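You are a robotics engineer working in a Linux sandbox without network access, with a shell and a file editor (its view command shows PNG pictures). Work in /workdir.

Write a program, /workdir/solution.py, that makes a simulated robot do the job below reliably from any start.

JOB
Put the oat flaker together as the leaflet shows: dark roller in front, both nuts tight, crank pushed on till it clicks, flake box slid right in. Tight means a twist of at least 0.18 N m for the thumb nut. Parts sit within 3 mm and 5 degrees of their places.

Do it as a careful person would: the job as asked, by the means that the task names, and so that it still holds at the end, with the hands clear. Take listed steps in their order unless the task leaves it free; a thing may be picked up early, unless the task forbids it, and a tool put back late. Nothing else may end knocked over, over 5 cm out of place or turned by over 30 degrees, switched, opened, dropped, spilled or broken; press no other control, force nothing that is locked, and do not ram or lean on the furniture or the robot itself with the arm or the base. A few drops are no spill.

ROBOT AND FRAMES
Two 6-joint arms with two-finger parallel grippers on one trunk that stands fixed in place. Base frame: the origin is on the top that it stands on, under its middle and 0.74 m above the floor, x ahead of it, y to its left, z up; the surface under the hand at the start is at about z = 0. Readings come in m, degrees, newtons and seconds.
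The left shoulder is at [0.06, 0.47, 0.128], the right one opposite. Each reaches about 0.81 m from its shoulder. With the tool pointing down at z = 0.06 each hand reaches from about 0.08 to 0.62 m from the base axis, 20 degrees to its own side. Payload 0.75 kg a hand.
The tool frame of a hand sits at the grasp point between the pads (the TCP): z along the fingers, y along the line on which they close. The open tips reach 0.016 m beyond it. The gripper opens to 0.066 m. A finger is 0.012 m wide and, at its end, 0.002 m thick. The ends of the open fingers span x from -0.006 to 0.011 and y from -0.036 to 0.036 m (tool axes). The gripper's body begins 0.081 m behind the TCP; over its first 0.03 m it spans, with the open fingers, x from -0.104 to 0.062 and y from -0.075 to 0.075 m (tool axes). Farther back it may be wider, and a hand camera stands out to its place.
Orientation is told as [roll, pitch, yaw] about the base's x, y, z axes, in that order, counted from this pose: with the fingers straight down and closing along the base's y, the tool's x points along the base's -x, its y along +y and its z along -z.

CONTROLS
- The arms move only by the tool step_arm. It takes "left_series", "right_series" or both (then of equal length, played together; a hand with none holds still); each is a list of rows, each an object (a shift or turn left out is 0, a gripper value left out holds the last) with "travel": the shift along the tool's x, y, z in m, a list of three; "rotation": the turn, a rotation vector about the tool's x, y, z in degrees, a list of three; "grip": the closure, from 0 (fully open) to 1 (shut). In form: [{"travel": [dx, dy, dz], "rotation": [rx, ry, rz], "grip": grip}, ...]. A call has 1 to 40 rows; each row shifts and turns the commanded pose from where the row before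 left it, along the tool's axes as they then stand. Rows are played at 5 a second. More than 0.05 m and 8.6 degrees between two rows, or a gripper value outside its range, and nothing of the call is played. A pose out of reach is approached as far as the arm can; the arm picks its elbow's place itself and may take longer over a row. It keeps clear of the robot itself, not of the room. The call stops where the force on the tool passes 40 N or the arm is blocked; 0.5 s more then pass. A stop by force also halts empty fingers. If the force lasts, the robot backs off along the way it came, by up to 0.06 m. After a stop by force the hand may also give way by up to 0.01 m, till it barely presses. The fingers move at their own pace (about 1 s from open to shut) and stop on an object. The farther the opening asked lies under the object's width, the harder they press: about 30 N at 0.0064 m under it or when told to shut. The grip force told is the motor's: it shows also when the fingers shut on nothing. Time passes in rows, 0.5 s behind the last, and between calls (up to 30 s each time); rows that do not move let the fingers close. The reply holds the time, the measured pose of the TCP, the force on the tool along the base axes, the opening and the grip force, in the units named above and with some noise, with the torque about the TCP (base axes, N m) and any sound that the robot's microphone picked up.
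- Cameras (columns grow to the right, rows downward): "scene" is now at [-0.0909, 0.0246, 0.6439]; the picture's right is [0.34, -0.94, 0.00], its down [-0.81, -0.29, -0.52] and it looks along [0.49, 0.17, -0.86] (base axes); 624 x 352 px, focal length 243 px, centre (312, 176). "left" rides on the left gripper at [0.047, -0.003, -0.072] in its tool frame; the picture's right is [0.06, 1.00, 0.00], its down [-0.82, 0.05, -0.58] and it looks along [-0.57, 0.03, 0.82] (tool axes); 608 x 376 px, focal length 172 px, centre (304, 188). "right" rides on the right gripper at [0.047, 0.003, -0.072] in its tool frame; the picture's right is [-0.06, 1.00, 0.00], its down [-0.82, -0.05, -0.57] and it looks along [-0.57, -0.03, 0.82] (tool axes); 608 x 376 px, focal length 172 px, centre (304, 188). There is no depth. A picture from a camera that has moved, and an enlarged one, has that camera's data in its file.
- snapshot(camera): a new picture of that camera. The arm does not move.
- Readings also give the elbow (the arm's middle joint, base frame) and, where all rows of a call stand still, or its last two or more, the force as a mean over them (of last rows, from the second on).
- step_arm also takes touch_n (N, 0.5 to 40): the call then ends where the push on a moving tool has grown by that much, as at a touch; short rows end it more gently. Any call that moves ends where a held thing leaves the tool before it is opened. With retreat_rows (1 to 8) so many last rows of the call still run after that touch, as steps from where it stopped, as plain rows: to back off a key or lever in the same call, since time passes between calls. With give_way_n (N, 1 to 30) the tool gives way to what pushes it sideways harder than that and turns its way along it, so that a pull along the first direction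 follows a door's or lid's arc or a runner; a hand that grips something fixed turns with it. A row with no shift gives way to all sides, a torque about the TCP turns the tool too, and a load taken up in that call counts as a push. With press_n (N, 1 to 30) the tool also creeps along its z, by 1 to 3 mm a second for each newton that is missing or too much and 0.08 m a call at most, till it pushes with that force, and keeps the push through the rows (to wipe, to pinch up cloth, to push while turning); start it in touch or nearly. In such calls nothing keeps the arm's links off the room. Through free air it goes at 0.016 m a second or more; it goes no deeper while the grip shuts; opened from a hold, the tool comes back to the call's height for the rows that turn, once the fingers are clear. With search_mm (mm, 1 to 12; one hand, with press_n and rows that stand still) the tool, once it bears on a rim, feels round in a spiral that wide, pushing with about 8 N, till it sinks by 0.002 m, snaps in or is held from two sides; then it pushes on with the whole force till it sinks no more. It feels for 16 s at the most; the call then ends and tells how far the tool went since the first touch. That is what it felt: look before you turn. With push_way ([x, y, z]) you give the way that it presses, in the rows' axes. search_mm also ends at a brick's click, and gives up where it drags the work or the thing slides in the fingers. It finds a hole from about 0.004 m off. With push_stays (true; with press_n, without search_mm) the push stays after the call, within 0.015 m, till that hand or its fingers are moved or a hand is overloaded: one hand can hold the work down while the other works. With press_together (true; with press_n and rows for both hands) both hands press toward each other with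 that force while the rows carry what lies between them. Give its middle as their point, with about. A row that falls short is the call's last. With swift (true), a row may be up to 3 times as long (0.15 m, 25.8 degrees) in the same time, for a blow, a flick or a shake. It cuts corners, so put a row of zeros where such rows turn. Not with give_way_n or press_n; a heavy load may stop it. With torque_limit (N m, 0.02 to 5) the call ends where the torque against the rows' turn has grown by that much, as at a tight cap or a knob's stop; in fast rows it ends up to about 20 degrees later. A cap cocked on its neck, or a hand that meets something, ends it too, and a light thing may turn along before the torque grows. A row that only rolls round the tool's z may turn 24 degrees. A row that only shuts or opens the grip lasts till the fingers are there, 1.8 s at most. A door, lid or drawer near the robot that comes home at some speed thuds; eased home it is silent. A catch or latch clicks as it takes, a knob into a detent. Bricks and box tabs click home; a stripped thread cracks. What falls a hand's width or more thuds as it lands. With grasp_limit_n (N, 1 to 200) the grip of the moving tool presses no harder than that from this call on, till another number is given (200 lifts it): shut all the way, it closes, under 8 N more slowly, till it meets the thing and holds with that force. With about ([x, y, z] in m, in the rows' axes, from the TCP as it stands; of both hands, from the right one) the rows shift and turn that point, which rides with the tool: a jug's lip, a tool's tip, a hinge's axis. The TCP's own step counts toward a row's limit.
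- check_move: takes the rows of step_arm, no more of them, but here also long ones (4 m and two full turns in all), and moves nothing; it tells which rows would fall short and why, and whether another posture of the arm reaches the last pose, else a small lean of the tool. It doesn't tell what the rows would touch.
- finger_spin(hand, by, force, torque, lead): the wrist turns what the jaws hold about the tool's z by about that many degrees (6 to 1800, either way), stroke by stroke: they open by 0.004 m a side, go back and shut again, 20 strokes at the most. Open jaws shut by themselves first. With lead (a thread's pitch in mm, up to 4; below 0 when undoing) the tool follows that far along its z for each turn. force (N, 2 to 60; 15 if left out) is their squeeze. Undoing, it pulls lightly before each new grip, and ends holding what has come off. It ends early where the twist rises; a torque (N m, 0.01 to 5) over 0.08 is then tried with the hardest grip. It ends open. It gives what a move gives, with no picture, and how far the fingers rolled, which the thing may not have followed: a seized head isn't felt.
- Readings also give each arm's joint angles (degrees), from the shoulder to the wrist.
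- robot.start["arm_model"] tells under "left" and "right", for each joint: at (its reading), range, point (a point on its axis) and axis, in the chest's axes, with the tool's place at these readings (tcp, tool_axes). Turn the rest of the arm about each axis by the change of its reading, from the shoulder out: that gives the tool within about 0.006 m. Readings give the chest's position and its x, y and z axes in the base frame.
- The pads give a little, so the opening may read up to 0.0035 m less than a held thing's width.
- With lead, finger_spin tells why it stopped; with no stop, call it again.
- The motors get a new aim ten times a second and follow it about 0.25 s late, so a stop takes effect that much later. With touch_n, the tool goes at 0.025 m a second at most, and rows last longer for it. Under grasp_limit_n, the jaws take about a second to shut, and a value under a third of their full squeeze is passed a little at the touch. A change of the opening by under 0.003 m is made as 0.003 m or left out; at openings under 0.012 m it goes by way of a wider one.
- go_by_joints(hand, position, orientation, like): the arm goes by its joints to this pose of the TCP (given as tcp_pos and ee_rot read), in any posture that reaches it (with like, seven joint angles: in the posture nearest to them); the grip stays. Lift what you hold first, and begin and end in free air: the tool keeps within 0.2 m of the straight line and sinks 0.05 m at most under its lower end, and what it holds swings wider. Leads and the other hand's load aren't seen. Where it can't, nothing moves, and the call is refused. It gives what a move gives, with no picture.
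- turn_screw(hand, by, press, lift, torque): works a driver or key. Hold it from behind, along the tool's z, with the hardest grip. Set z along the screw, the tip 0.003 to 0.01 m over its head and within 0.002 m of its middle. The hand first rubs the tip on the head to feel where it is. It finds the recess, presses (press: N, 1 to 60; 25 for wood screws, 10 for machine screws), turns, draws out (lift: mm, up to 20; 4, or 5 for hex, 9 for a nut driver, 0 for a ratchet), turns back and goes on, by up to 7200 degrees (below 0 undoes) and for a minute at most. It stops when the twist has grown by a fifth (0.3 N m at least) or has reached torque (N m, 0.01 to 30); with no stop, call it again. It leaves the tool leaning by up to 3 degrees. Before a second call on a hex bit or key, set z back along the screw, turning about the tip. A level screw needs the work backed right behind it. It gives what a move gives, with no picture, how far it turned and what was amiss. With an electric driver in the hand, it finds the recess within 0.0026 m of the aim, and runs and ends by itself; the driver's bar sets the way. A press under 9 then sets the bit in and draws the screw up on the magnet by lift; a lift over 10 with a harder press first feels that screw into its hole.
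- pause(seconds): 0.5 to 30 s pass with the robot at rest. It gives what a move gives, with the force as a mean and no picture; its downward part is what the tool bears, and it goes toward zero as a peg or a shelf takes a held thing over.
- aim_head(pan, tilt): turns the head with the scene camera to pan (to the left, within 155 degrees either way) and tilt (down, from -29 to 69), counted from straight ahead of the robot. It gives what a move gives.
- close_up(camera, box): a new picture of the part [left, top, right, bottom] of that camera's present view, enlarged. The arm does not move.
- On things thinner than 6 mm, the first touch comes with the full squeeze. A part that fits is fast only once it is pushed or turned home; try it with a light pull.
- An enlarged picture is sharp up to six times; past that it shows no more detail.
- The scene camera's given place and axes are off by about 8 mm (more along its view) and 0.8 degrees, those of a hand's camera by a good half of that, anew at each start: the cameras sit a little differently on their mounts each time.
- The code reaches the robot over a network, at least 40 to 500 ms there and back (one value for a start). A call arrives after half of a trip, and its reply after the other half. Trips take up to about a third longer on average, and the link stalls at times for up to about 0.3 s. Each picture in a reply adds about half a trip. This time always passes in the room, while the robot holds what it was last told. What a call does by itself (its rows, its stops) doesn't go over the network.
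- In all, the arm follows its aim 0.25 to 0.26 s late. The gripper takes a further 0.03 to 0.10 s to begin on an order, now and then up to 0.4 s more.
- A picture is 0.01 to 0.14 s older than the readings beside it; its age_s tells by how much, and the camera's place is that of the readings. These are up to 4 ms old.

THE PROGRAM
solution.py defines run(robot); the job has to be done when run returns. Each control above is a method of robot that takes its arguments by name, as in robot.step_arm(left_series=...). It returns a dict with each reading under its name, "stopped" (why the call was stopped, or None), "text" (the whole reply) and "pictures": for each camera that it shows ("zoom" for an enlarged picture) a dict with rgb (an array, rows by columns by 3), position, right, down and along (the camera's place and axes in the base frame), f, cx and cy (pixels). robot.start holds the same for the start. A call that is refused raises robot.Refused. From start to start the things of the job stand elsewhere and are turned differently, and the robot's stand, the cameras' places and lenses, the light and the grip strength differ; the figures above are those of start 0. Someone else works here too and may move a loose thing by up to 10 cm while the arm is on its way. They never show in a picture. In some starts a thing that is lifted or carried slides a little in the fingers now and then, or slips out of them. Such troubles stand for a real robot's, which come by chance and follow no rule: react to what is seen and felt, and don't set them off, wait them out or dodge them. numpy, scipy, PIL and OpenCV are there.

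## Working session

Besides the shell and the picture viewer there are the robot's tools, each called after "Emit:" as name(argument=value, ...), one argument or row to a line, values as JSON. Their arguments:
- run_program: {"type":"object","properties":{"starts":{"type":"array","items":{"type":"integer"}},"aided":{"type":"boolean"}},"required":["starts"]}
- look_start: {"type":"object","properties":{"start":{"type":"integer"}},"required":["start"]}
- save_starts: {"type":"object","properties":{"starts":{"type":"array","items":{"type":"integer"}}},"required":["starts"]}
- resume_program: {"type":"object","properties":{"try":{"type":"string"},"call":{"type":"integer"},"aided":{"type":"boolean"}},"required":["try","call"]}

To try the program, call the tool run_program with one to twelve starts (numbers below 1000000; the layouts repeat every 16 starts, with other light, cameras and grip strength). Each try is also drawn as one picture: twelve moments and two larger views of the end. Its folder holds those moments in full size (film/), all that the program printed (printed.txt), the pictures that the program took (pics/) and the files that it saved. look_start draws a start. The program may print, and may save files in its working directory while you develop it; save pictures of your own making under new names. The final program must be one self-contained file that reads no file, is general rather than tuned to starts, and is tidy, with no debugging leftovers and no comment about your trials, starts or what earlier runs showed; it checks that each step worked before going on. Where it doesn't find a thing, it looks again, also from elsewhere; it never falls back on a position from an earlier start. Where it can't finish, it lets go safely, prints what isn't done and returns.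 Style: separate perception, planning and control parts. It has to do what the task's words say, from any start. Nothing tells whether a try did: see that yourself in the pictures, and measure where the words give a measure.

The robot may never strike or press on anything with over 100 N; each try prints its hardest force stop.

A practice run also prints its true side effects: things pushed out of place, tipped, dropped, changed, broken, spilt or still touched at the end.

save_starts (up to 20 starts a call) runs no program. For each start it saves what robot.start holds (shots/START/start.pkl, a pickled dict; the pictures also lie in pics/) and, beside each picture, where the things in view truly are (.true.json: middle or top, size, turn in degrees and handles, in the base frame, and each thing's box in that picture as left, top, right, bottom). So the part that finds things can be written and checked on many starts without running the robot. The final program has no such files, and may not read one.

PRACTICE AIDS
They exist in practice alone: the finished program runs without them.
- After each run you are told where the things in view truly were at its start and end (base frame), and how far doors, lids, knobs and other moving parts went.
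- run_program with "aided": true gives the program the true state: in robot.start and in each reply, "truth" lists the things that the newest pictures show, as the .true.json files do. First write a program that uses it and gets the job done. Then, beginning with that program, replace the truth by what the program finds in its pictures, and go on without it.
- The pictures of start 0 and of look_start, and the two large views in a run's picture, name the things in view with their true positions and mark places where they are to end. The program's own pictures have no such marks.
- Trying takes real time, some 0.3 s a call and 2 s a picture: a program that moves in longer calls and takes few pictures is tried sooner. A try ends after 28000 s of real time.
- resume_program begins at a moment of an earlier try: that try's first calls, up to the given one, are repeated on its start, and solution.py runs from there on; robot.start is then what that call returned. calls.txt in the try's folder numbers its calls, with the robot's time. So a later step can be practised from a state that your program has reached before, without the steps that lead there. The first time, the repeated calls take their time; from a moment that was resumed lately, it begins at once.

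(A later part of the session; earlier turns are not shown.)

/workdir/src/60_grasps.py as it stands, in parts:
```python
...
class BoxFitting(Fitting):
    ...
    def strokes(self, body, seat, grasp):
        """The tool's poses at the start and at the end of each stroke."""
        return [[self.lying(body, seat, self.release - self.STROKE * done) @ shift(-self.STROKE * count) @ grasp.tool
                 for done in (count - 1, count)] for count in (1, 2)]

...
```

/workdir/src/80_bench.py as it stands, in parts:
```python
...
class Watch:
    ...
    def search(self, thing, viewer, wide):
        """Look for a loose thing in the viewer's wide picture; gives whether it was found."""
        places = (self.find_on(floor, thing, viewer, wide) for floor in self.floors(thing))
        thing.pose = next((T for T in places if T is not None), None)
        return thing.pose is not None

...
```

```bash
cd /workdir; grep -E "TROUBLE|!!|Traceback|release|FETCH|PLAN" runs/057_*/log.txt | cut -c1-200 | head -80
```

```text
runs/057_start12/log.txt:17   7 release 19
runs/057_start12/log.txt:18   7 PLAN dark roller left 18.1 (126 57 18 30°) lean 0 tilt 0
runs/057_start12/log.txt:43  52 PLAN dark roller right 12.0 direct lean 15 tilt 0
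runs/057_start12/log.txt:76 102 release 19
runs/057_start12/log.txt:77 102 PLAN pale roller left 21.0 (130 50 18 0°) lean 0 tilt 0
runs/057_start12/log.txt:95 138 PLAN pale roller right 15.2 direct lean 20 tilt 0
runs/057_start12/log.txt:121 179 PLAN first keeper left 2.7 direct lean 0 tilt 0
runs/057_start12/log.txt:155 225 PLAN second keeper left 10.2 direct lean 10 tilt 0
runs/057_start12/log.txt:178 254 PLAN hopper right 13.0 (80 125 0 120°) lean 20 tilt 10
runs/057_start12/log.txt:198 293 PLAN hopper left 0.7 direct lean 10 tilt 0
runs/057_start12/log.txt:201 306 TROUBLE Mishap('the hopper is no longer where it was')
runs/057_start12/log.txt:205 313 PLAN hopper left 0.7 direct lean 10 tilt 0
runs/057_start12/log.txt:236 350 PLAN first nut right 6.5 direct lean 8 tilt 0
runs/057_start12/log.txt:434 718 PLAN second nut right 25.4 direct lean 36 tilt 0
runs/057_start12/log.txt:449 742    !! step_arm stopped in row 4 (right hand): the held thing left the tool; the commanded pose is now the measured one
runs/057_start12/log.txt:449 742 TROUBLE Mishap('the second nut slipped out of the fingers')
runs/057_start12/log.txt:456 749 PLAN second nut right 14.3 (398 -375 13 -90°) lean 140 tilt 0
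runs/057_start12/log.txt:480 780 PLAN second nut right 26.4 direct lean 36 tilt 0
runs/057_start12/log.txt:621 940 TROUBLE Trouble('the second nut does not go in')
runs/057_start12/log.txt:630 957 PLAN second nut right 31.3 direct lean 36 tilt 0
runs/057_start60/log.txt:19   8 release 19
runs/057_start60/log.txt:20   8 PLAN dark roller left 18.1 (126 57 18 30°) lean 0 tilt 0
runs/057_start60/log.txt:42  58 PLAN dark roller right 12.4 direct lean 15 tilt 0
runs/057_start60/log.txt:73 110 release 19
runs/057_start60/log.txt:74 110 PLAN pale roller left 20.5 (105 50 18 30°) lean 0 tilt 0
runs/057_start60/log.txt:90 144 PLAN pale roller right 14.6 direct lean 20 tilt 0
runs/057_start60/log.txt:114 183 PLAN first keeper left 2.6 direct lean 0 tilt 0
runs/057_start60/log.txt:143 227 PLAN second keeper left 10.4 direct lean 10 tilt 0
runs/057_start60/log.txt:166 257 PLAN hopper right 13.0 (80 125 0 120°) lean 20 tilt 10
runs/057_start60/log.txt:184 294 PLAN hopper left 0.7 direct lean 10 tilt 0
runs/057_start60/log.txt:216 340 PLAN first nut right 6.4 direct lean 8 tilt 0
runs/057_start60/log.txt:220 355 TROUBLE Mishap('the first nut is no longer where it was')
runs/057_start60/log.txt:227 364 PLAN first nut right 6.4 direct lean 8 tilt 0
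runs/057_start60/log.txt:357 677 PLAN second nut right 25.5 direct lean 36 tilt 0
runs/057_start8/log.txt:17   8 release 19
runs/057_start8/log.txt:18   8 PLAN dark roller left 18.4 (101 57 18 30°) lean 0 tilt 0
runs/057_start8/log.txt:39  45 PLAN dark roller right 12.4 direct lean 15 tilt 0
runs/057_start8/log.txt:68  90 release 19
runs/057_start8/log.txt:69  90 PLAN pale roller left 22.0 (105 25 18 30°) lean 15 tilt 0
runs/057_start8/log.txt:85 120 PLAN pale roller right 15.5 direct lean 20 tilt 0
runs/057_start8/log.txt:107 155 PLAN first keeper left 2.6 direct lean 0 tilt 0
runs/057_start8/log.txt:131 194 PLAN second keeper left 4.9 direct lean 30 tilt 0
runs/057_start8/log.txt:154 225 PLAN hopper right 4.8 (105 75 0 90°) lean 10 tilt 0
runs/057_start8/log.txt:170 254 PLAN hopper left 0.7 direct lean 10 tilt 0
runs/057_start8/log.txt:202 296 PLAN first nut right 7.2 direct lean 12 tilt 0
runs/057_start8/log.txt:371 639 PLAN second nut right 29.7 direct lean 32 tilt 0
```

```bash
cd /workdir; for s in 8 60 12; do echo == $s; grep -E "firm|opened|nut height|height|CHECKPOINT s[67]" runs/057_start$s/log.txt | tail -42 | cut -c1-120; done; ls runs/057_start8; cat runs/057_start8/printed.txt
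```

```text
== 8
510 994    firm 0.11 w 24.1 part -0.07 peak 0.07
511 996    firm 0.24 w 23.8 part 0.14 peak 0.16
512 997    firm 0.30 w 24.1 part 0.38 peak 0.18
513 998    firm 0.33 w 24.1 part 0.62 peak 0.18
514 999    firm 0.29 w 24.5 part 0.88 peak 0.18
515 1000    opened 0.01
517 1005    firm -0.02 w 25.2 part -0.77 peak 0.00
518 1006    firm -0.08 w 24.8 part -0.50 peak 0.00
519 1007    firm -0.01 w 24.5 part -0.28 peak 0.00
520 1008    firm 0.06 w 24.5 part -0.04 peak 0.02
521 1009    firm 0.15 w 24.1 part 0.19 peak 0.06
522 1011    firm 0.21 w 24.1 part 0.39 peak 0.08
523 1012    firm 0.28 w 24.5 part 0.65 peak 0.10
524 1013    firm 0.30 w 24.5 part 0.86 peak 0.10
525 1014    opened 0.03
527 1019    firm -0.01 w 25.5 part -0.78 peak 0.00
528 1020    firm 0.01 w 25.2 part -0.54 peak 0.00
529 1021    firm -0.02 w 24.8 part -0.25 peak 0.00
530 1022    firm 0.12 w 24.8 part -0.05 peak 0.08
531 1024    firm 0.20 w 24.8 part 0.17 peak 0.11
532 1025    firm 0.28 w 24.8 part 0.41 peak 0.15
533 1026    firm 0.33 w 24.8 part 0.64 peak 0.15
534 1027    firm 0.33 w 25.2 part 0.86 peak 0.15
535 1028    opened 0.04
537 1033    firm 0.02 w 25.5 part -0.79 peak 0.02
538 1034    firm 0.00 w 25.2 part -0.53 peak 0.02
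539 1035    firm 0.05 w 24.8 part -0.28 peak 0.02
540 1036    firm 0.08 w 24.8 part -0.06 peak 0.03
541 1038    firm 0.18 w 24.8 part 0.15 peak 0.10
542 1039    firm 0.26 w 24.8 part 0.39 peak 0.13
543 1040    firm 0.27 w 24.8 part 0.63 peak 0.13
544 1041    firm 0.25 w 24.8 part 0.89 peak 0.13
545 1042    opened -0.02
547 1046    firm -0.06 w 24.8 part -0.74 peak 0.00
548 1048    firm -0.01 w 24.5 part -0.50 peak 0.00
549 1049    firm 0.06 w 24.1 part -0.28 peak 0.03
550 1050    firm 0.15 w 23.8 part -0.07 peak 0.11
551 1051    firm 0.30 w 23.8 part 0.13 peak 0.22
552 1052    firm 0.38 w 24.1 part 0.37 peak 0.26
553 1054    firm 0.49 w 24.1 part 0.58 peak 0.33
554 1055    opened -0.00
557 1057 CHECKPOINT s7 call 557
== 60
562 1163    firm 0.34 w 24.0 part 0.16 peak 0.25
563 1164    firm 0.38 w 24.2 part 0.41 peak 0.25
564 1166    firm 0.37 w 24.5 part 0.66 peak 0.25
565 1167    firm 0.44 w 24.8 part 0.88 peak 0.25
566 1168    opened 0.01
568 1173    firm 0.11 w 25.4 part -0.78 peak 0.12
569 1174    firm 0.02 w 25.1 part -0.52 peak 0.12
570 1175    firm 0.08 w 24.8 part -0.28 peak 0.12
571 1177    firm 0.21 w 24.6 part -0.06 peak 0.16
572 1178    firm 0.15 w 24.5 part 0.20 peak 0.16
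573 1179    firm 0.32 w 24.5 part 0.42 peak 0.17
574 1180    firm 0.27 w 24.5 part 0.66 peak 0.17
575 1182    firm 0.41 w 24.8 part 0.87 peak 0.17
576 1183    opened 0.03
578 1188    firm 0.10 w 25.5 part -0.80 peak 0.12
579 1189    firm 0.05 w 25.2 part -0.52 peak 0.12
580 1190    firm 0.11 w 24.9 part -0.27 peak 0.12
581 1191    firm 0.20 w 24.8 part -0.07 peak 0.15
582 1193    firm 0.27 w 24.5 part 0.18 peak 0.18
583 1194    firm 0.23 w 24.8 part 0.42 peak 0.18
584 1195    firm 0.26 w 24.8 part 0.67 peak 0.18
585 1196    firm 0.31 w 24.8 part 0.91 peak 0.18
586 1198    opened 0.02
588 1203    firm 0.11 w 25.3 part -0.79 peak 0.12
589 1204    firm 0.17 w 25.2 part -0.57 peak 0.17
590 1205    firm 0.13 w 25.0 part -0.29 peak 0.17
591 1206    firm 0.18 w 24.8 part -0.05 peak 0.17
592 1208    firm 0.18 w 24.8 part 0.17 peak 0.17
593 1209    firm 0.23 w 24.8 part 0.43 peak 0.17
594 1210    firm 0.24 w 24.6 part 0.68 peak 0.17
595 1212    firm 0.26 w 24.6 part 0.92 peak 0.17
596 1213    opened 0.00
598 1218    firm 0.23 w 25.2 part -0.82 peak 0.24
599 1219    firm 0.19 w 25.1 part -0.54 peak 0.24
600 1220    firm 0.14 w 25.0 part -0.29 peak 0.24
601 1221    firm 0.22 w 24.8 part -0.07 peak 0.24
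602 1223    firm 0.22 w 24.8 part 0.17 peak 0.24
603 1224    firm 0.25 w 24.9 part 0.41 peak 0.24
604 1225    firm 0.20 w 24.9 part 0.68 peak 0.24
605 1226    firm 0.23 w 24.9 part 0.92 peak 0.24
606 1228    opened 0.00
609 1230 CHECKPOINT s7 call 609
== 12
865 1450    firm 0.18 w 24.7 part 0.20 peak 0.10
866 1452    firm 0.24 w 24.8 part 0.45 peak 0.13
867 1453    firm 0.29 w 25.0 part 0.69 peak 0.15
868 1454    firm 0.33 w 25.0 part 0.91 peak 0.16
869 1456    opened 0.03
871 1460    firm 0.04 w 25.6 part -0.75 peak 0.03
872 1461    firm 0.03 w 25.2 part -0.49 peak 0.03
873 1462    firm 0.06 w 24.8 part -0.25 peak 0.03
874 1464    firm 0.13 w 24.8 part -0.02 peak 0.08
875 1465    firm 0.24 w 24.8 part 0.18 peak 0.17
876 1466    firm 0.28 w 25.0 part 0.44 peak 0.17
877 1467    firm 0.32 w 25.2 part 0.69 peak 0.17
878 1468    firm 0.27 w 25.4 part 0.92 peak 0.17
879 1470    opened 0.03
881 1474    firm -0.04 w 24.7 part -0.74 peak 0.00
882 1476    firm -0.03 w 24.5 part -0.49 peak 0.00
883 1477    firm 0.15 w 23.9 part -0.28 peak 0.11
884 1478    firm 0.15 w 23.9 part -0.05 peak 0.11
885 1479    firm 0.23 w 23.9 part 0.19 peak 0.15
886 1481    firm 0.30 w 24.1 part 0.44 peak 0.19
887 1482    firm 0.29 w 24.5 part 0.66 peak 0.19
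888 1483    firm 0.21 w 24.7 part 0.91 peak 0.19
889 1485    opened 0.03
891 1489    firm -0.06 w 25.4 part -0.73 peak 0.00
892 1490    firm 0.02 w 25.0 part -0.47 peak 0.00
893 1491    firm 0.08 w 24.8 part -0.27 peak 0.04
894 1493    firm 0.15 w 24.8 part -0.04 peak 0.10
895 1494    firm 0.26 w 24.8 part 0.18 peak 0.18
896 1495    firm 0.31 w 25.0 part 0.44 peak 0.20
897 1496    firm 0.27 w 25.4 part 0.67 peak 0.20
898 1498    firm 0.33 w 25.6 part 0.91 peak 0.20
899 1499    opened -0.00
901 1503    firm 0.01 w 25.0 part -0.73 peak 0.00
902 1504    firm -0.01 w 24.7 part -0.50 peak 0.00
903 1506    firm 0.01 w 24.3 part -0.24 peak 0.00
904 1507    firm 0.16 w 23.9 part -0.05 peak 0.11
905 1508    firm 0.32 w 23.9 part 0.17 peak 0.24
906 1509    firm 0.36 w 24.1 part 0.40 peak 0.25
907 1511    firm 0.32 w 24.5 part 0.67 peak 0.25
908 1512    firm 0.35 w 24.7 part 0.90 peak 0.25
909 1513    opened -0.02
912 1515 CHECKPOINT s7 call 912
calls.txt
film
film.png
k020.jpg
k020b.pkl
k022.jpg
k022b.pkl
k024.jpg
k024b.pkl
k026.jpg
k026b.pkl
k028.jpg
k028b.pkl
k030.jpg
k030b.pkl
k033.jpg
k033b.pkl
k035.jpg
k035b.pkl
k039.jpg
k039b.pkl
k042.jpg
k042b.pkl
k044.jpg
k044b.pkl
k046.jpg
k046b.pkl
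k048.jpg
k048b.pkl
k050.jpg
k050b.pkl
k052.jpg
k052b.pkl
k054.jpg
k054b.pkl
k057.jpg
k057b.pkl
k059.jpg
k059b.pkl
k061.jpg
k061b.pkl
k063.jpg
k063b.pkl
k065.jpg
k065b.pkl
k068.jpg
k068b.pkl
k072.jpg
k072b.pkl
k074.jpg
k074b.pkl
k076.jpg
k076b.pkl
k079.jpg
k079b.pkl
k081.jpg
k081b.pkl
k085.jpg
k085b.pkl
k088.jpg
k088b.pkl
k090.jpg
k090b.pkl
k092.jpg
k092b.pkl
k095.jpg
k095b.pkl
k097.jpg
k097b.pkl
k099.jpg
k099b.pkl
k101.jpg
k101b.pkl
k103.jpg
k103b.pkl
k106.jpg
k106b.pkl
k110.jpg
k110b.pkl
k112.jpg
k112b.pkl
k114.jpg
k114b.pkl
k116.jpg
k116b.pkl
k119.jpg
k119b.pkl
k121.jpg
k121b.pkl
k123.jpg
k123b.pkl
k125.jpg
k125b.pkl
k127.jpg
k127b.pkl
k130.jpg
k130b.pkl
k133.jpg
k133b.pkl
k135.jpg
k135b.pkl
k137.jpg
k137b.pkl
k139.jpg
k139b.pkl
k142.jpg
k142b.pkl
k144.jpg
k144b.pkl
k146.jpg
k146b.pkl
k148.jpg
k148b.pkl
k150.jpg
k150b.pkl
k153.jpg
k153b.pkl
k157.jpg
k157b.pkl
k159.jpg
k159b.pkl
k161.jpg
k161b.pkl
k164.jpg
k164b.pkl
k166.jpg
k166b.pkl
k170.jpg
k170b.pkl
k173.jpg
k173b.pkl
k175.jpg
k175b.pkl
k177.jpg
k177b.pkl
k180.jpg
k180b.pkl
k182.jpg
k182b.pkl
k183.jpg
k183.pkl
k185.jpg
k185b.pkl
k186.jpg
k186.pkl
k188.jpg
k188b.pkl
k189.jpg
k189.pkl
k191.jpg
k191b.pkl
k192.jpg
k192.pkl
k194.jpg
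k194b.pkl
k195.jpg
k195.pkl
k197.jpg
k197b.pkl
k198.jpg
k198.pkl
k201.jpg
k201b.pkl
k206.jpg
k206b.pkl
k209.jpg
k209b.pkl
k212.jpg
k212b.pkl
k216.jpg
k216b.pkl
k218.jpg
k218b.pkl
k219.jpg
k219b.pkl
k221.jpg
k221b.pkl
k222.jpg
k222b.pkl
k224.jpg
k224b.pkl
k225.jpg
k225b.pkl
k227.jpg
k227b.pkl
k228.jpg
k228b.pkl
k233.jpg
k233b.pkl
k234.jpg
k234b.pkl
k248.jpg
k248b.pkl
k249.jpg
k249b.pkl
k266.jpg
k266b.pkl
k267.jpg
k267b.pkl
k281.jpg
k281b.pkl
k282.jpg
k282b.pkl
k296.jpg
k296b.pkl
k297.jpg
k297b.pkl
k303.jpg
k303b.pkl
k304.jpg
k304b.pkl
k310.jpg
k310b.pkl
k311.jpg
k311b.pkl
k368.jpg
k368b.pkl
k369.jpg
k369b.pkl
k374.jpg
k374b.pkl
k377.jpg
k377b.pkl
k380.jpg
k380b.pkl
k384.jpg
k384b.pkl
k386.jpg
k386b.pkl
k387.jpg
k387b.pkl
k389.jpg
k389b.pkl
k390.jpg
k390b.pkl
k392.jpg
k392b.pkl
k393.jpg
k393b.pkl
k395.jpg
k395b.pkl
k396.jpg
k396b.pkl
k398.jpg
k398b.pkl
k399.jpg
k399b.pkl
k404.jpg
k404b.pkl
k405.jpg
k405b.pkl
k419.jpg
k419b.pkl
k420.jpg
k420b.pkl
k434.jpg
k434b.pkl
k435.jpg
k435b.pkl
k449.jpg
k449b.pkl
k450.jpg
k450b.pkl
k464.jpg
k464b.pkl
k465.jpg
k465b.pkl
k479.jpg
k479b.pkl
k480.jpg
k480b.pkl
k494.jpg
k494b.pkl
k495.jpg
k495b.pkl
k501.jpg
k501b.pkl
k502.jpg
k502b.pkl
k555.jpg
k555b.pkl
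k556.jpg
k556b.pkl
log.txt
pics
printed.txt
s0.state
s1.state
s2.state
s20.state
s21.state
s3.state
s4.state
s5.state
s6.state
s7.state
solution.py
```

```bash
cd /workdir; cat > tq.py <<'EOF'
import sys,re,glob
for d in sys.argv[1:]:
    L=open(d+'/log.txt').read().split('\n')
    cur=None; strokes=[]; s=[]
    out=[]
    for l in L:
        m=re.search(r'PLAN (\w+) nut (\w+) \S+ direct lean (\d+)',l)
        if m: cur=m.groups(); strokes=[]; s=[]
        m=re.search(r'firm (\S+) w (\S+) part (\S+) peak (\S+)',l)
        if m: s.append((float(m[1]),float(m[4])))
        m=re.search(r'opened (\S+)',l)
        if m and s: strokes.append(s); s=[]
        if re.search(r'CHECKPOINT s[67] ',l) and strokes:
            out.append('%s %s lean %s: %d strokes, raw max %s | peaks %s'%(*cur,len(strokes),[max(a for a,b in s) for s in strokes[-3:]],[s[-1][1] for s in strokes[-3:]])); strokes=[]
    for o in out: print(d[5:],o)
EOF
python tq.py runs/05[0-37]_*
```

```text
050_start49 first left lean 0: 5 strokes, raw max [0.09, 0.07, 0.42] | peaks [0.04, 0.02, 0.37]
050_start49 second left lean 20: 1 strokes, raw max [0.37] | peaks [0.33]
050_start60 first right lean 8: 1 strokes, raw max [0.4] | peaks [0.33]
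050_start60 second left lean 16: 2 strokes, raw max [0.38, 0.42] | peaks [0.26, 0.37]
050_start61 first left lean 0: 1 strokes, raw max [0.35] | peaks [0.3]
050_start61 second left lean 28: 10 strokes, raw max [0.32, 0.28, 0.41] | peaks [0.18, 0.15, 0.24]
050_start63 first left lean 0: 6 strokes, raw max [0.09, 0.17, 0.37] | peaks [0.04, 0.12, 0.32]
050_start63 second left lean 0: 3 strokes, raw max [0.09, 0.25, 0.37] | peaks [0.04, 0.2, 0.32]
050_start72 first right lean 12: 4 strokes, raw max [0.15, 0.18, 0.4] | peaks [0.05, 0.07, 0.29]
050_start72 second left lean 8: 4 strokes, raw max [0.1, 0.1, 0.39] | peaks [0.04, 0.03, 0.32]
050_start73 first right lean 0: 7 strokes, raw max [0.08, 0.07, 0.39] | peaks [0.03, 0.02, 0.34]
050_start73 second right lean 0: 5 strokes, raw max [0.11, 0.13, 0.38] | peaks [0.05, 0.07, 0.33]
050_start75 first right lean 0: 5 strokes, raw max [0.06, 0.31, 0.41] | peaks [0.01, 0.26, 0.36]
050_start75 second right lean 20: 1 strokes, raw max [0.4] | peaks [0.28]
053_start64 first left lean 0: 1 strokes, raw max [0.45] | peaks [0.4]
053_start64 second left lean 0: 6 strokes, raw max [0.09, 0.07, 0.36] | peaks [0.04, 0.02, 0.31]
053_start65 first left lean 0: 4 strokes, raw max [0.1, 0.32, 0.41] | peaks [0.05, 0.27, 0.36]
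053_start65 second left lean 24: 1 strokes, raw max [0.4] | peaks [0.27]
053_start66 first left lean 0: 6 strokes, raw max [0.07, 0.22, 0.35] | peaks [0.02, 0.17, 0.3]
053_start66 second left lean 0: 6 strokes, raw max [0.08, 0.07, 0.39] | peaks [0.03, 0.02, 0.34]
053_start67 first right lean 0: 4 strokes, raw max [0.09, 0.08, 0.39] | peaks [0.04, 0.02, 0.33]
053_start67 second right lean 0: 3 strokes, raw max [0.08, 0.15, 0.37] | peaks [0.02, 0.09, 0.32]
053_start68 first right lean 0: 6 strokes, raw max [0.08, 0.07, 0.37] | peaks [0.03, 0.02, 0.32]
053_start68 second right lean 24: 1 strokes, raw max [0.47] | peaks [0.4]
053_start69 first left lean 8: 1 strokes, raw max [0.38] | peaks [0.34]
053_start69 second left lean 0: 1 strokes, raw max [0.37] | peaks [0.32]
053_start70 first left lean 0: 1 strokes, raw max [0.39] | peaks [0.34]
053_start70 second left lean 28: 20 strokes, raw max [0.23, 0.26, 0.27] | peaks [0.21, 0.2, 0.24]
053_start79 first left lean 0: 5 strokes, raw max [0.08, 0.08, 0.33] | peaks [0.03, 0.03, 0.28]
053_start79 second left lean 0: 2 strokes, raw max [0.22, 0.38] | peaks [0.17, 0.33]
057_start12 first right lean 8: 5 strokes, raw max [0.15, 0.26, 0.38] | peaks [0.07, 0.19, 0.33]
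057_start12 second right lean 36: 13 strokes, raw max [0.3, 0.33, 0.36] | peaks [0.19, 0.2, 0.25]
057_start60 first right lean 8: 1 strokes, raw max [0.4] | peaks [0.32]
057_start60 second right lean 36: 10 strokes, raw max [0.31, 0.26, 0.25] | peaks [0.18, 0.17, 0.24]
057_start8 first right lean 12: 4 strokes, raw max [0.16, 0.15, 0.39] | peaks [0.06, 0.06, 0.32]
057_start8 second right lean 32: 5 strokes, raw max [0.33, 0.27, 0.49] | peaks [0.15, 0.13, 0.33]
```

```bash
cd /workdir; cat src/60_grasps.py
```

```text
# ======================================================================================
# Planning: which hand takes a part, and how
# ======================================================================================

RELAY_COST = 4


def leaning_grasps(contact, closing, width, depth, leans, cost=0.0, approach=-Z, final=True):
    """Grasps round the contact point, which lies depth beyond the TCP, that lean about the closing axis."""
    grasps = []
    for axis, lean in itertools.product((closing, -closing), leans):
        axes = np.c_[np.cross(axis, approach), axis, approach]
        tool = pose(np.array(contact) * MM, axes) @ spin(Y, lean) @ shift(-PAD_X, 0, -depth)
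        grasps.append(Grasp(tool, width, cost + abs(lean) / 15, final))
    return grasps


def tilts_about(height):
    return [(0.8 * abs(angle), shift(z=height) @ spin(X, angle) @ shift(z=-height)) for angle in (10, -10, 18, -18)]


class Grasp:
    """The tool's pose in the part's frame, and the part's width between the fingers.

    A grasp that is not final only serves to move the part on the table."""

    def __init__(self, tool, width, cost, final=True):
        self.tool, self.width, self.cost, self.final = tool, width, cost, final
        self.wide = min(width + 22, FULL_OPENING)
        self.loose = min(width + 8, FULL_OPENING)


class Fitting:
    """How a part goes in. Seats are poses in the body's frame; twins are turns that leave the part as it looks.

    The part comes from the direction way, is lined up over runway mm, first meets the body entry mm off its seat,
    where it has play mm to either side, and is let go at release mm. Tilts are turns that the closing fingers may
    give it, where it lies too far off for a square grasp. Brinks are poses on an edge, from which a part that has
    fallen over drops onto a better face."""

    brinks = ()

    def __init__(self, grasps, twins, seats, entry, release, play, way=Z, tilts=()):
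        self.grasps, self.twins, self.seats, self.tilts = grasps, twins, seats, list(tilts)
        self.entry, self.release, self.play, self.way, self.runway = entry, release, play, way, 22

    def off(self, body, seat, mm):
        """The part's pose in the room, mm short of the seat."""
        return body @ pose(self.way * mm * MM) @ seat

    def tools(self, body, seat, grasp):
        """The poses that the tool goes through at the seat."""
        stages = (self.release, self.entry, self.entry + self.runway + 2)
        return [self.off(body, seat, mm) @ grasp.tool for mm in stages]


class NutFitting(Fitting):
    """A nut is set on its stud and then turned by the last joint alone, in strokes to either side."""

    def __init__(self, x):
        turns = [(0, spin(Z, angle)) for angle in range(0, 360, 15)]
        leans = range(-36, 37, 4)
        grasps = leaning_grasps((0, 0, 9), Y, 24.5, 10.5, leans)[:len(leans)]
        for grasp in grasps:
            grasp.cost = 4 * grasp.cost + 10 * max(0, grasp.cost - 1.6)
        for height, depth, leans in ((9, 12, (-50, -44, 44, 50)), (7.8, 13, (-140, -134, 134, 140))):
            grasps += leaning_grasps((0, 0, height), Y, 24.5, depth, leans, cost=4, final=False)[:len(leans)]
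        seats = [(0, shift(x, 0, NUT_SEAT) @ T) for _, T in turns]
        super().__init__(grasps, turns, seats, STUD_TOP - NUT_SEAT, 6, 0.7)

    @staticmethod
    def stroke(grasp):
        """Degrees to either side; a leaning tool tilts the pads on the nut as it turns."""
        return float(np.clip(6.5 / max(norm(grasp.tool[:2, 2]), 0.01), 14, 23))

    def tools(self, body, seat, grasp):
        lowest_tool = self.off(body, seat, 0) @ grasp.tool
        return super().tools(body, seat, grasp) + [lowest_tool @ spin(Z, side * self.stroke(grasp)) for side in (1, -1)]


class BoxFitting(Fitting):
    """The box is started into its channel by depth mm. Where the robot's mast is in the way, its tail is swung to one
    side (+1 or -1) at first. Until it is set down, it is held over the mast's foot. The hand then takes hold farther
    back and moves it on, twice."""

    LIFT, STROKE = 24, 29
    brinks = [lying(BOX, spin(X, angle)) for angle in (36, -36, 118)]

    def __init__(self, grasps, depth, side):
        super().__init__(grasps, [(0, np.eye(4))], [(0, BOX_SEAT)], CHANNEL + 5 * abs(side), CHANNEL - depth, 1.2, -X,
                         tilts_about(34))
        self.side, self.runway = side, 14

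    def lying(self, body, seat, mm):
        depth = CHANNEL - mm
        yaw = self.side * np.interp(depth, (-25, 0, 20, 60), (18, 11, 6, 0))
        pivot = shift(-max(depth, 0) / 2)
        return super().off(body, seat, mm) @ pivot @ spin(Z, yaw) @ inv(pivot)

    def off(self, body, seat, mm):
        return pose(self.LIFT * MM * Z) @ self.lying(body, seat, mm)

    def places(self, body, seat):
        way = np.linspace(self.release, self.entry + self.runway, 5)
        return [self.lying(body, seat, self.release)] + [self.off(body, seat, mm) for mm in way]

    def strokes(self, body, seat, grasp):
        """The tool's poses at the start and at the end of each stroke."""
        return [[self.lying(body, seat, self.release - self.STROKE * done) @ shift(-self.STROKE * count) @ grasp.tool
                 for done in (count - 1, count)] for count in (1, 2)]

    def tools(self, body, seat, grasp):
        return [T @ grasp.tool for T in self.places(body, seat)] + sum(self.strokes(body, seat, grasp), [])


def box_starts(body, obstacles):
    """Ways to start the box, each with its cost: for a short start, and for passing close to other things."""
    grasps = [grasp for x in (-78, -84)
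              for grasp in leaning_grasps((x, 0, 30), Y, 58, 10, range(-32, 33, 4), (-78 - x) / 10)]
    for x, (y, z, closing, width, approach) in itertools.product((-80, -48, -112), (
            (0, 30, Y, 58, -Z), (0, 13, Y, 58, Z), (20, 21.7, Z, 43.5, -Y), (-20, 21.7, Z, 43.5, Y))):
        cost = 4 + abs(x + 80) / 8
        grasps += leaning_grasps((x, y, z), closing, width, 10, range(-45, 46, 15), cost, approach, final=False)
    others = [obstacle for obstacle in obstacles if obstacle[0] is not BODY]
    for depth, side in itertools.product((50, 40, 30, 22), (0, 1, -1)):
        fitting = BoxFitting(grasps, depth, side)
        clear = room([(BOX, T) for T in fitting.places(body, BOX_SEAT)], others) / MM
        yield (50 - depth) / 10 + abs(side) + max(0, 18 - clear) / 3 + 2 * max(0, 5 - clear), fitting


@functools.lru_cache(maxsize=None)
def box_touches():
    """Ways in which the fingers can bear on the box's front, one on each side of the knob."""
    grasps, tips = [], make_fingertips(36).points
    for aside, down, roll in itertools.product((0, -12, 12), range(30, 91, 5), (0, 180)):
        tool = shift(z=16) @ spin(Z, aside) @ spin(Y, 90 + down) @ spin(Z, roll) @ shift(-PAD_X, 0, -FINGER_TIP)
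        points = apply(tool, tips) / MM
        ahead = points[points[:, 2] < 43.5, 0].max()
        grasps.append(Grasp(shift(-150 - ahead) @ tool, 28, abs(aside) / 5 + abs(down - 50) / 25))
    return grasps


class Pushing(Fitting):
    """The fingers come up to a part that lies at the pose start in the body's frame, and follow it to its seat."""

    def __init__(self, grasps, start, seat):
        super().__init__(grasps, [], [(0, seat)], (seat - start)[0, 3] / MM, 0, 0, -X)
        self.start = start

    def off(self, body, seat, mm):
        part = np.clip(mm / max(self.entry, 1), 0, 1)
        return body @ pose(self.way * (mm - part * self.entry) * MM) @ nudge(seat, gap(seat, self.start) * part)

    def tools(self, body, seat, grasp):
        tools = [self.off(body, seat, mm) @ grasp.tool for mm in np.linspace(-3, self.entry + 10, 4)]
        return tools + [self.approach(tools[-1])]

    @staticmethod
    def approach(tool):
        return pose(0.02 * Z) @ tool @ shift(z=-15)


def box_pushes(start):
    """Ways to push the box from the pose start in the body's frame, each with its cost: home, or part of the way."""
    rest, strokes = gap(start, BOX_SEAT), ((3, 45), (3.5, 30), (4.5, 20), (6, 13), (9, 7))
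    parts = [(0, 1)] + [(cost, mm * MM / rest[0]) for cost, mm in strokes if mm * MM < rest[0]]
    return [(cost, Pushing(box_touches(), start, nudge(start, rest * part))) for cost, part in parts]


def roller_fittings(x, releases, ends):
    """Ways to put a roller in, each with its cost. Let go higher up in its slots, it leaves the hand more room."""
    rolls = [(abs(angle) / 10, spin(Z, end) @ spin(Y, angle)) for angle in (0, -15, 15, -30, 30) for end in ends]
    grasps = leaning_grasps((0, 0, 0), X, 36, 8, range(-20, 21, 5))
    seats = [(cost, shift(x, 0, AXLE_Z) @ roll) for cost, roll in rolls[:3 * len(ends)]]
    return [(cost, Fitting(grasps, rolls, seats, WALL_TOP - AXLE_Z + 18, mm, 1.2)) for cost, mm in releases]


def keeper_fitting(walls):
    halves = [(0, np.eye(4)), (0, spin(Z, 180))]
    grasps = leaning_grasps((0, 0, 43), Y, 16, 10, range(-40, 41, 10))
    grasps += leaning_grasps((0, 0, 42), X, 60, 11, (0, -10, 10, -20, 20, -30, 30, -45, 45, -60, 60), cost=3)
    for x in (-20, 20):
        grasps += leaning_grasps((x, 0, 44), Y, 16, 12, range(-60, 61, 15), cost=3, final=False)
    grasps += leaning_grasps((0, 0, 15), X, 47, 11, (-135, -120, -105, -90, 90, 105, 120, 135), final=False)
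    seats = [(0, shift(0, y, WALL_TOP - 37) @ half) for y in walls for _, half in halves]
    return Fitting(grasps, halves, seats, 37, 0, 1.2, tilts=tilts_about(43))


def hopper_fitting():
    halves = [(0, np.eye(4)), (0, spin(Z, 180))]
    return Fitting(leaning_grasps((0, 0, 42), Y, 56, 9, range(-30, 31, 10)), halves,
                   [(0, shift(z=BLOCK_TOP) @ half) for _, half in halves], STUD_TOP - BLOCK_TOP, 0, 0.8,
                   tilts=tilts_about(46))


def crank_hanging(mm):
    """The crank's pose in the body's frame where it hangs on its shaft, mm short of its seat and drooping with that."""
    return shift(-SLOT_X, -CRANK_SEAT - mm, AXLE_Z - 1.5) @ spin(X, 8 + 0.9 * mm) @ spin(Y, 90)


def crank_fitting():
    """The crank is taken by its hub as it lies or hangs. The hand's camera sees the hub's tilt best from behind it."""
    grasps = []
    for side, closing, y in ((Z, X, -6.5), (-Z, X, -6.5), (X, Z, -10)):
        for grasp in leaning_grasps((0, y, 0), closing, 19.6, 10, range(-35, 36, 5), approach=side):
            grasp.cost += 8 * (grasp.tool[1, 0] > 0)
            grasps.append(grasp)
    for side in (Z, -Z):
        grasps += leaning_grasps((62, -44, 0), X, 20.2, 10, range(-30, 31, 15), cost=4, approach=side, final=False)
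    seats = [(abs(roll) / 10, shift(-SLOT_X, -CRANK_SEAT, AXLE_Z) @ spin(Y, quarter + roll))
             for quarter in (0, 180, 90) for roll in (0, -20, 20)]
    return Fitting(grasps, [(0, np.eye(4))], seats, SHAFT_END - CRANK_SEAT, 0, 0.7, -Y)


def crank_pushing():
    """Shut fingertips on the back of the crank's hub."""
    grasps = leaning_grasps(HUB_BACK / MM, X, 0, FINGER_TIP, range(-40, 41, 10), approach=Y)
    for grasp in grasps:
        grasp.tool = grasp.tool @ shift(x=-4.5 * np.sign(grasp.tool[1, 0]))
        grasp.cost = abs(grasp.tool[2, 2] + 0.45) * 5 + (grasp.tool[2, 0] < 0)
    seats = [(abs(roll) / 10, shift(-SLOT_X, -CRANK_SEAT, AXLE_Z) @ spin(Y, roll)) for roll in (0, -20, 20)]
    return Fitting(grasps, [(0, np.eye(4))], seats, SHAFT_END - CRANK_SEAT, -3, 0.7, -Y)


def probing(way, count):
    """Offsets across the direction way at which to try a part: none at first, then on a widening spiral."""
    across = np.linalg.svd(way[None])[2][1:]
    return [0.6 * MM * np.sqrt(i) * np.array([np.cos(2.4 * i), np.sin(2.4 * i)]) @ across for i in range(count)]


def from_above(tool, steepness=0.4):
    """Whether the tool points downwards, with its fingers side by side."""
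    return tool[2, 2] < -steepness and abs(tool[2, 1]) < 0.55


def backed(tool, mm):
    """The tool drawn back from a grasp: as nearly upwards as the fingers allow."""
    closing = tool[:3, 1]
    return pose(unit(Z - closing * closing[2]) * mm * MM) @ tool


class Plan:
    """Take the part with this arm and grasp, as its twin and with the tilt; bring it to the seat or else to a spot,
    where it either stays or tips over."""

    def __init__(self, cost, arm, grasp, turns=(None, None), seat=None, spot=None, tips=False):
        self.cost, self.arm, self.grasp, self.seat, self.spot, self.tips = cost, arm, grasp, seat, spot, tips
        self.twin, self.tilt = turns


class Planner:
    """Weighs the ways of bringing one part to its seat."""

    def __init__(self, arms, thing, fitting, body, obstacles):
        self.arms, self.thing, self.fitting, self.body, self.obstacles = arms, thing, fitting, body, obstacles

    def strain(self, arm, tools):
        """A cost for working near the limits of the arm."""
        postures = [arm.gauge.joints(tool) for tool in tools]
        if not together(*postures):
            return np.inf
        slack = min(arm.linkage.slack(q) for q in postures)
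        return np.inf if slack < 0.5 else max(0, 6 - slack) / 2

    def crowding(self, arm, tools, opening):
        """A cost for working close to other things, or to where the robot, by its own readings, lets no hand go."""
        hands, postures = [hand_at(tool, opening) for tool in tools], [arm.gauge.joints(tool) for tool in tools]
        as_read = [hand_at(arm.linkage.forward(q), opening) for q in postures]
        least = min(room(hands, self.obstacles), *(arm_room(arm.gauge, q, self.obstacles) for q in postures),
                    min(apply(tool, HOUSING)[:, 2].min() for tool in tools),
                    room(as_read, [(KEEP_OUT, np.eye(4))]) + 3 * MM)
        if least < -2 * MM or lowest(hands) < -MM:
            return np.inf
        return max(0, 12 - least / MM) / 3 + 2 * max(0, 3 - least / MM)

    def misgiving(self, arm, tool):
        """A cost for doing again what has failed with this part."""
        unlike = [norm(gap(tool, other) / spread(40, 15)) for failed, other in self.thing.failures if failed is arm]
        return 5 * np.exp(-np.square(unlike)).sum()

    def cheapest(self, arm, options, opening):
        """(cost, key) of the best of the options, which are (cost, key, the tool's poses)."""
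        options = sorted(((cost + self.strain(arm, tools) + self.misgiving(arm, tools[0]), index, key, tools)
                          for index, (cost, key, tools) in enumerate(options)), key=lambda option: option[:2])
        best = (np.inf, None)
        for cost, _, key, tools in options:
            if cost >= best[0]:
                break
            best = min(best, (cost + self.crowding(arm, tools, opening), key), key=lambda option: option[0])
        return best

    def taking(self, arm, grasp, T, tilts=()):
        """(cost, (twin, tilt)) for taking the part from the pose T, or for putting it there."""
        options = []
        for (cost, twin), (more, tilt) in itertools.product(self.fitting.twins, [(0, np.eye(4)), *tilts]):
            tool = T @ twin @ tilt @ grasp.tool
            if from_above(tool):
                options.append((cost + more, (twin, tilt), [tool, backed(tool, 25), backed(tool, 55)]))
        cost, turns = self.cheapest(arm, options, grasp.wide)
        return cost, turns or (None, None)

    def seating(self, arm, grasp):
        """(cost, seat) for putting the part in."""
        options = [(cost, seat, self.fitting.tools(self.body, seat, grasp)) for cost, seat in self.fitting.seats
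                   if grasp.final and from_above(seat @ grasp.tool, 0)]
        return self.cheapest(arm, options, grasp.loose)

    def best_seating(self, bound=np.inf):
        """The best plan, if any costs less than bound, for a hand that need not take the part from anywhere."""
        best = Plan(bound, None, None)
        for grasp, arm in itertools.product(sorted(self.fitting.grasps, key=lambda grasp: grasp.cost), self.arms):
            if grasp.cost < best.cost:
                cost, seat = self.seating(arm, grasp)
                best = min(best, Plan(grasp.cost + cost, arm, grasp, seat=seat), key=lambda plan: plan.cost)
        return best if best.arm else None

    def at_seat(self):
        """The plan for working on a part that is already at its seat."""
        plan = self.best_seating()
        if plan is None:
            raise Trouble(f"no hand can get at the {self.thing.name}")
        return plan

    def plan(self):
        takings, seatings, plans = [], [], []
        grasps = [grasp for grasp in self.fitting.grasps
                  if room([hand_at(grasp.tool, grasp.wide)], [(self.thing.shape, np.eye(4))]) > MM]
        for arm, grasp in itertools.product(self.arms, grasps):
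            yielding = grasp.tool[1, 1] ** 2 > 0.9 and grasp.tool[2, 2] < 0
            take, turns = self.taking(arm, grasp, self.thing.pose, self.fitting.tilts * bool(yielding))
            put, seat = self.seating(arm, grasp)
            takings.append(Plan(grasp.cost / 4 + take, arm, grasp, turns))
            seatings.append(Plan(grasp.cost + put, arm, grasp, turns, seat))
            plans.append(Plan(grasp.cost + take + put, arm, grasp, turns, seat))
        takings, seatings, plans = ([plan for plan in sorted(group, key=lambda plan: plan.cost) if plan.cost < np.inf]
                                    for group in (takings, seatings, plans))
        if not takings or not seatings:
            raise Trouble(f"no hand can {'put in' if takings else 'take'} the {self.thing.name}")
        upright = self.thing.rests[0]
        if not plans or plans[0].cost > seatings[0].cost + RELAY_COST + 2:
            plans = sorted(plans[:1] + self.relays(takings, seatings, upright), key=lambda plan: plan.cost)
        righting = [Plan(grasp.cost, takings[0].arm, grasp) for grasp in sorted(grasps, key=lambda grasp: grasp.cost)
                    if self.suits(grasp, upright)]
        for rest in self.thing.falls:
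            plans = plans or self.relays(takings, righting, rest)
        for brink in self.fitting.brinks:
            plans = plans or self.tippings(takings, brink)
        if not plans:
            raise Trouble(f"there is no room to pass the {self.thing.name} on")
        return plans[0]

    def suits(self, grasp, rest):
        return any(from_above(rest @ twin @ grasp.tool) for _, twin in self.fitting.twins)

    def spots(self, arms, rest, period, margin=0.02):
        """Poses for the part on free parts of the table, those first that the arms reach best."""
        places = np.array([(x, y, 0) for x in np.arange(0.08, 0.55, 0.025) for y in np.arange(-0.4, 0.41, 0.025)])
        far = np.max([np.abs(np.linalg.norm(places - arm.linkage.shoulder, axis=1) - 0.38) for arm in arms], axis=0)
        centred = lying(self.thing.shape, rest @ pose(-self.thing.shape.middle))
        for place in places[np.argsort(far)]:
            for yaw in np.arange(0, period, 30):
                T = pose(place) @ spin(Z, yaw) @ centred
                if room([(self.thing.shape, T)], self.obstacles) > margin:
                    yield T

    def relays(self, takings, onwards, rest):
        """Plans that set the part down in the way rest, where one of the plans onwards can take it well."""
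        takings, onwards = ([plan for plan in plans if self.suits(plan.grasp, rest)][:16]
                            for plans in (takings, onwards))
        if not takings or not onwards:
            return []
        found, best, period = [], np.inf, self.thing.period if rest is self.thing.rests[0] else 360
        for tried, T in enumerate(self.spots([takings[0].arm, onwards[0].arm], rest, period)):
            onward = np.inf
            for plan in onwards:
                if plan.cost < min(onward, best - takings[0].cost - RELAY_COST):
                    onward = min(onward, plan.cost + self.taking(plan.arm, plan.grasp, T)[0])
            for plan in takings:
                if onward + plan.cost + RELAY_COST < best:
                    cost, (twin, _) = self.taking(plan.arm, plan.grasp, T)
                    cost += onward + plan.cost + RELAY_COST
                    if cost < best:
                        best, found = cost, [Plan(cost, plan.arm, plan.grasp, (plan.twin, plan.tilt), spot=T @ twin)]
            if best < onwards[0].cost + takings[0].cost + RELAY_COST + 0.5 + tried / 15 or tried > 400:
                break
        return found

    def tippings(self, takings, brink):
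        """Plans that let the part go in the pose brink, in the open."""
        takings = [plan for plan in takings if (brink @ plan.grasp.tool)[2, 2] < -0.3][:12]
        found, best = [], np.inf
        for tried, T in enumerate(self.spots([takings[0].arm], brink, 360, 0.045) if takings else ()):
            for plan in takings:
                tools = [backed(T @ plan.grasp.tool, mm) for mm in (0, 30, 55)]
                cost = plan.cost + self.cheapest(plan.arm, [(0, None, tools)], plan.grasp.wide)[0]
                if cost < best:
                    best, found = cost, [Plan(cost, plan.arm, plan.grasp, (plan.twin, plan.tilt), spot=T, tips=True)]
            if best < takings[0].cost + 0.5 + tried / 15 or tried > 400:
                break
        return found

    def refuge(self, arm):
        """Where the arm can set down the part that it holds: if it can, on the table where the part came from."""
        thing, grasp = self.thing, inv(arm.hold)
        origins = [] if thing.aloft() else [thing.pose]
        others = [self.spots([arm], rest, 360) for rest in thing.rests + thing.falls if from_above(rest @ grasp)]
        for T in itertools.chain(origins, *others):
            tools = [T @ grasp, backed(T @ grasp, 55)]
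            if self.strain(arm, tools) < np.inf and self.crowding(arm, tools, arm.opening + 10) < 12:
                return T
        raise Trouble(f"there is no room to set the {thing.name} down")


def choose_fitting(options, arms, thing, body, obstacles):
    """(fitting, plan) for the one of the options, which are (cost, fitting), that a hand can carry out best."""
    best, least = None, np.inf
    for cost, fitting in options:
        plan = Planner(arms, thing, fitting, body, obstacles).best_seating(least - cost)
        if plan:
            best, least = (fitting, plan), cost + plan.cost
    if best is None:
        raise Trouble(f"no hand can put in the {thing.name}")
    return best
```

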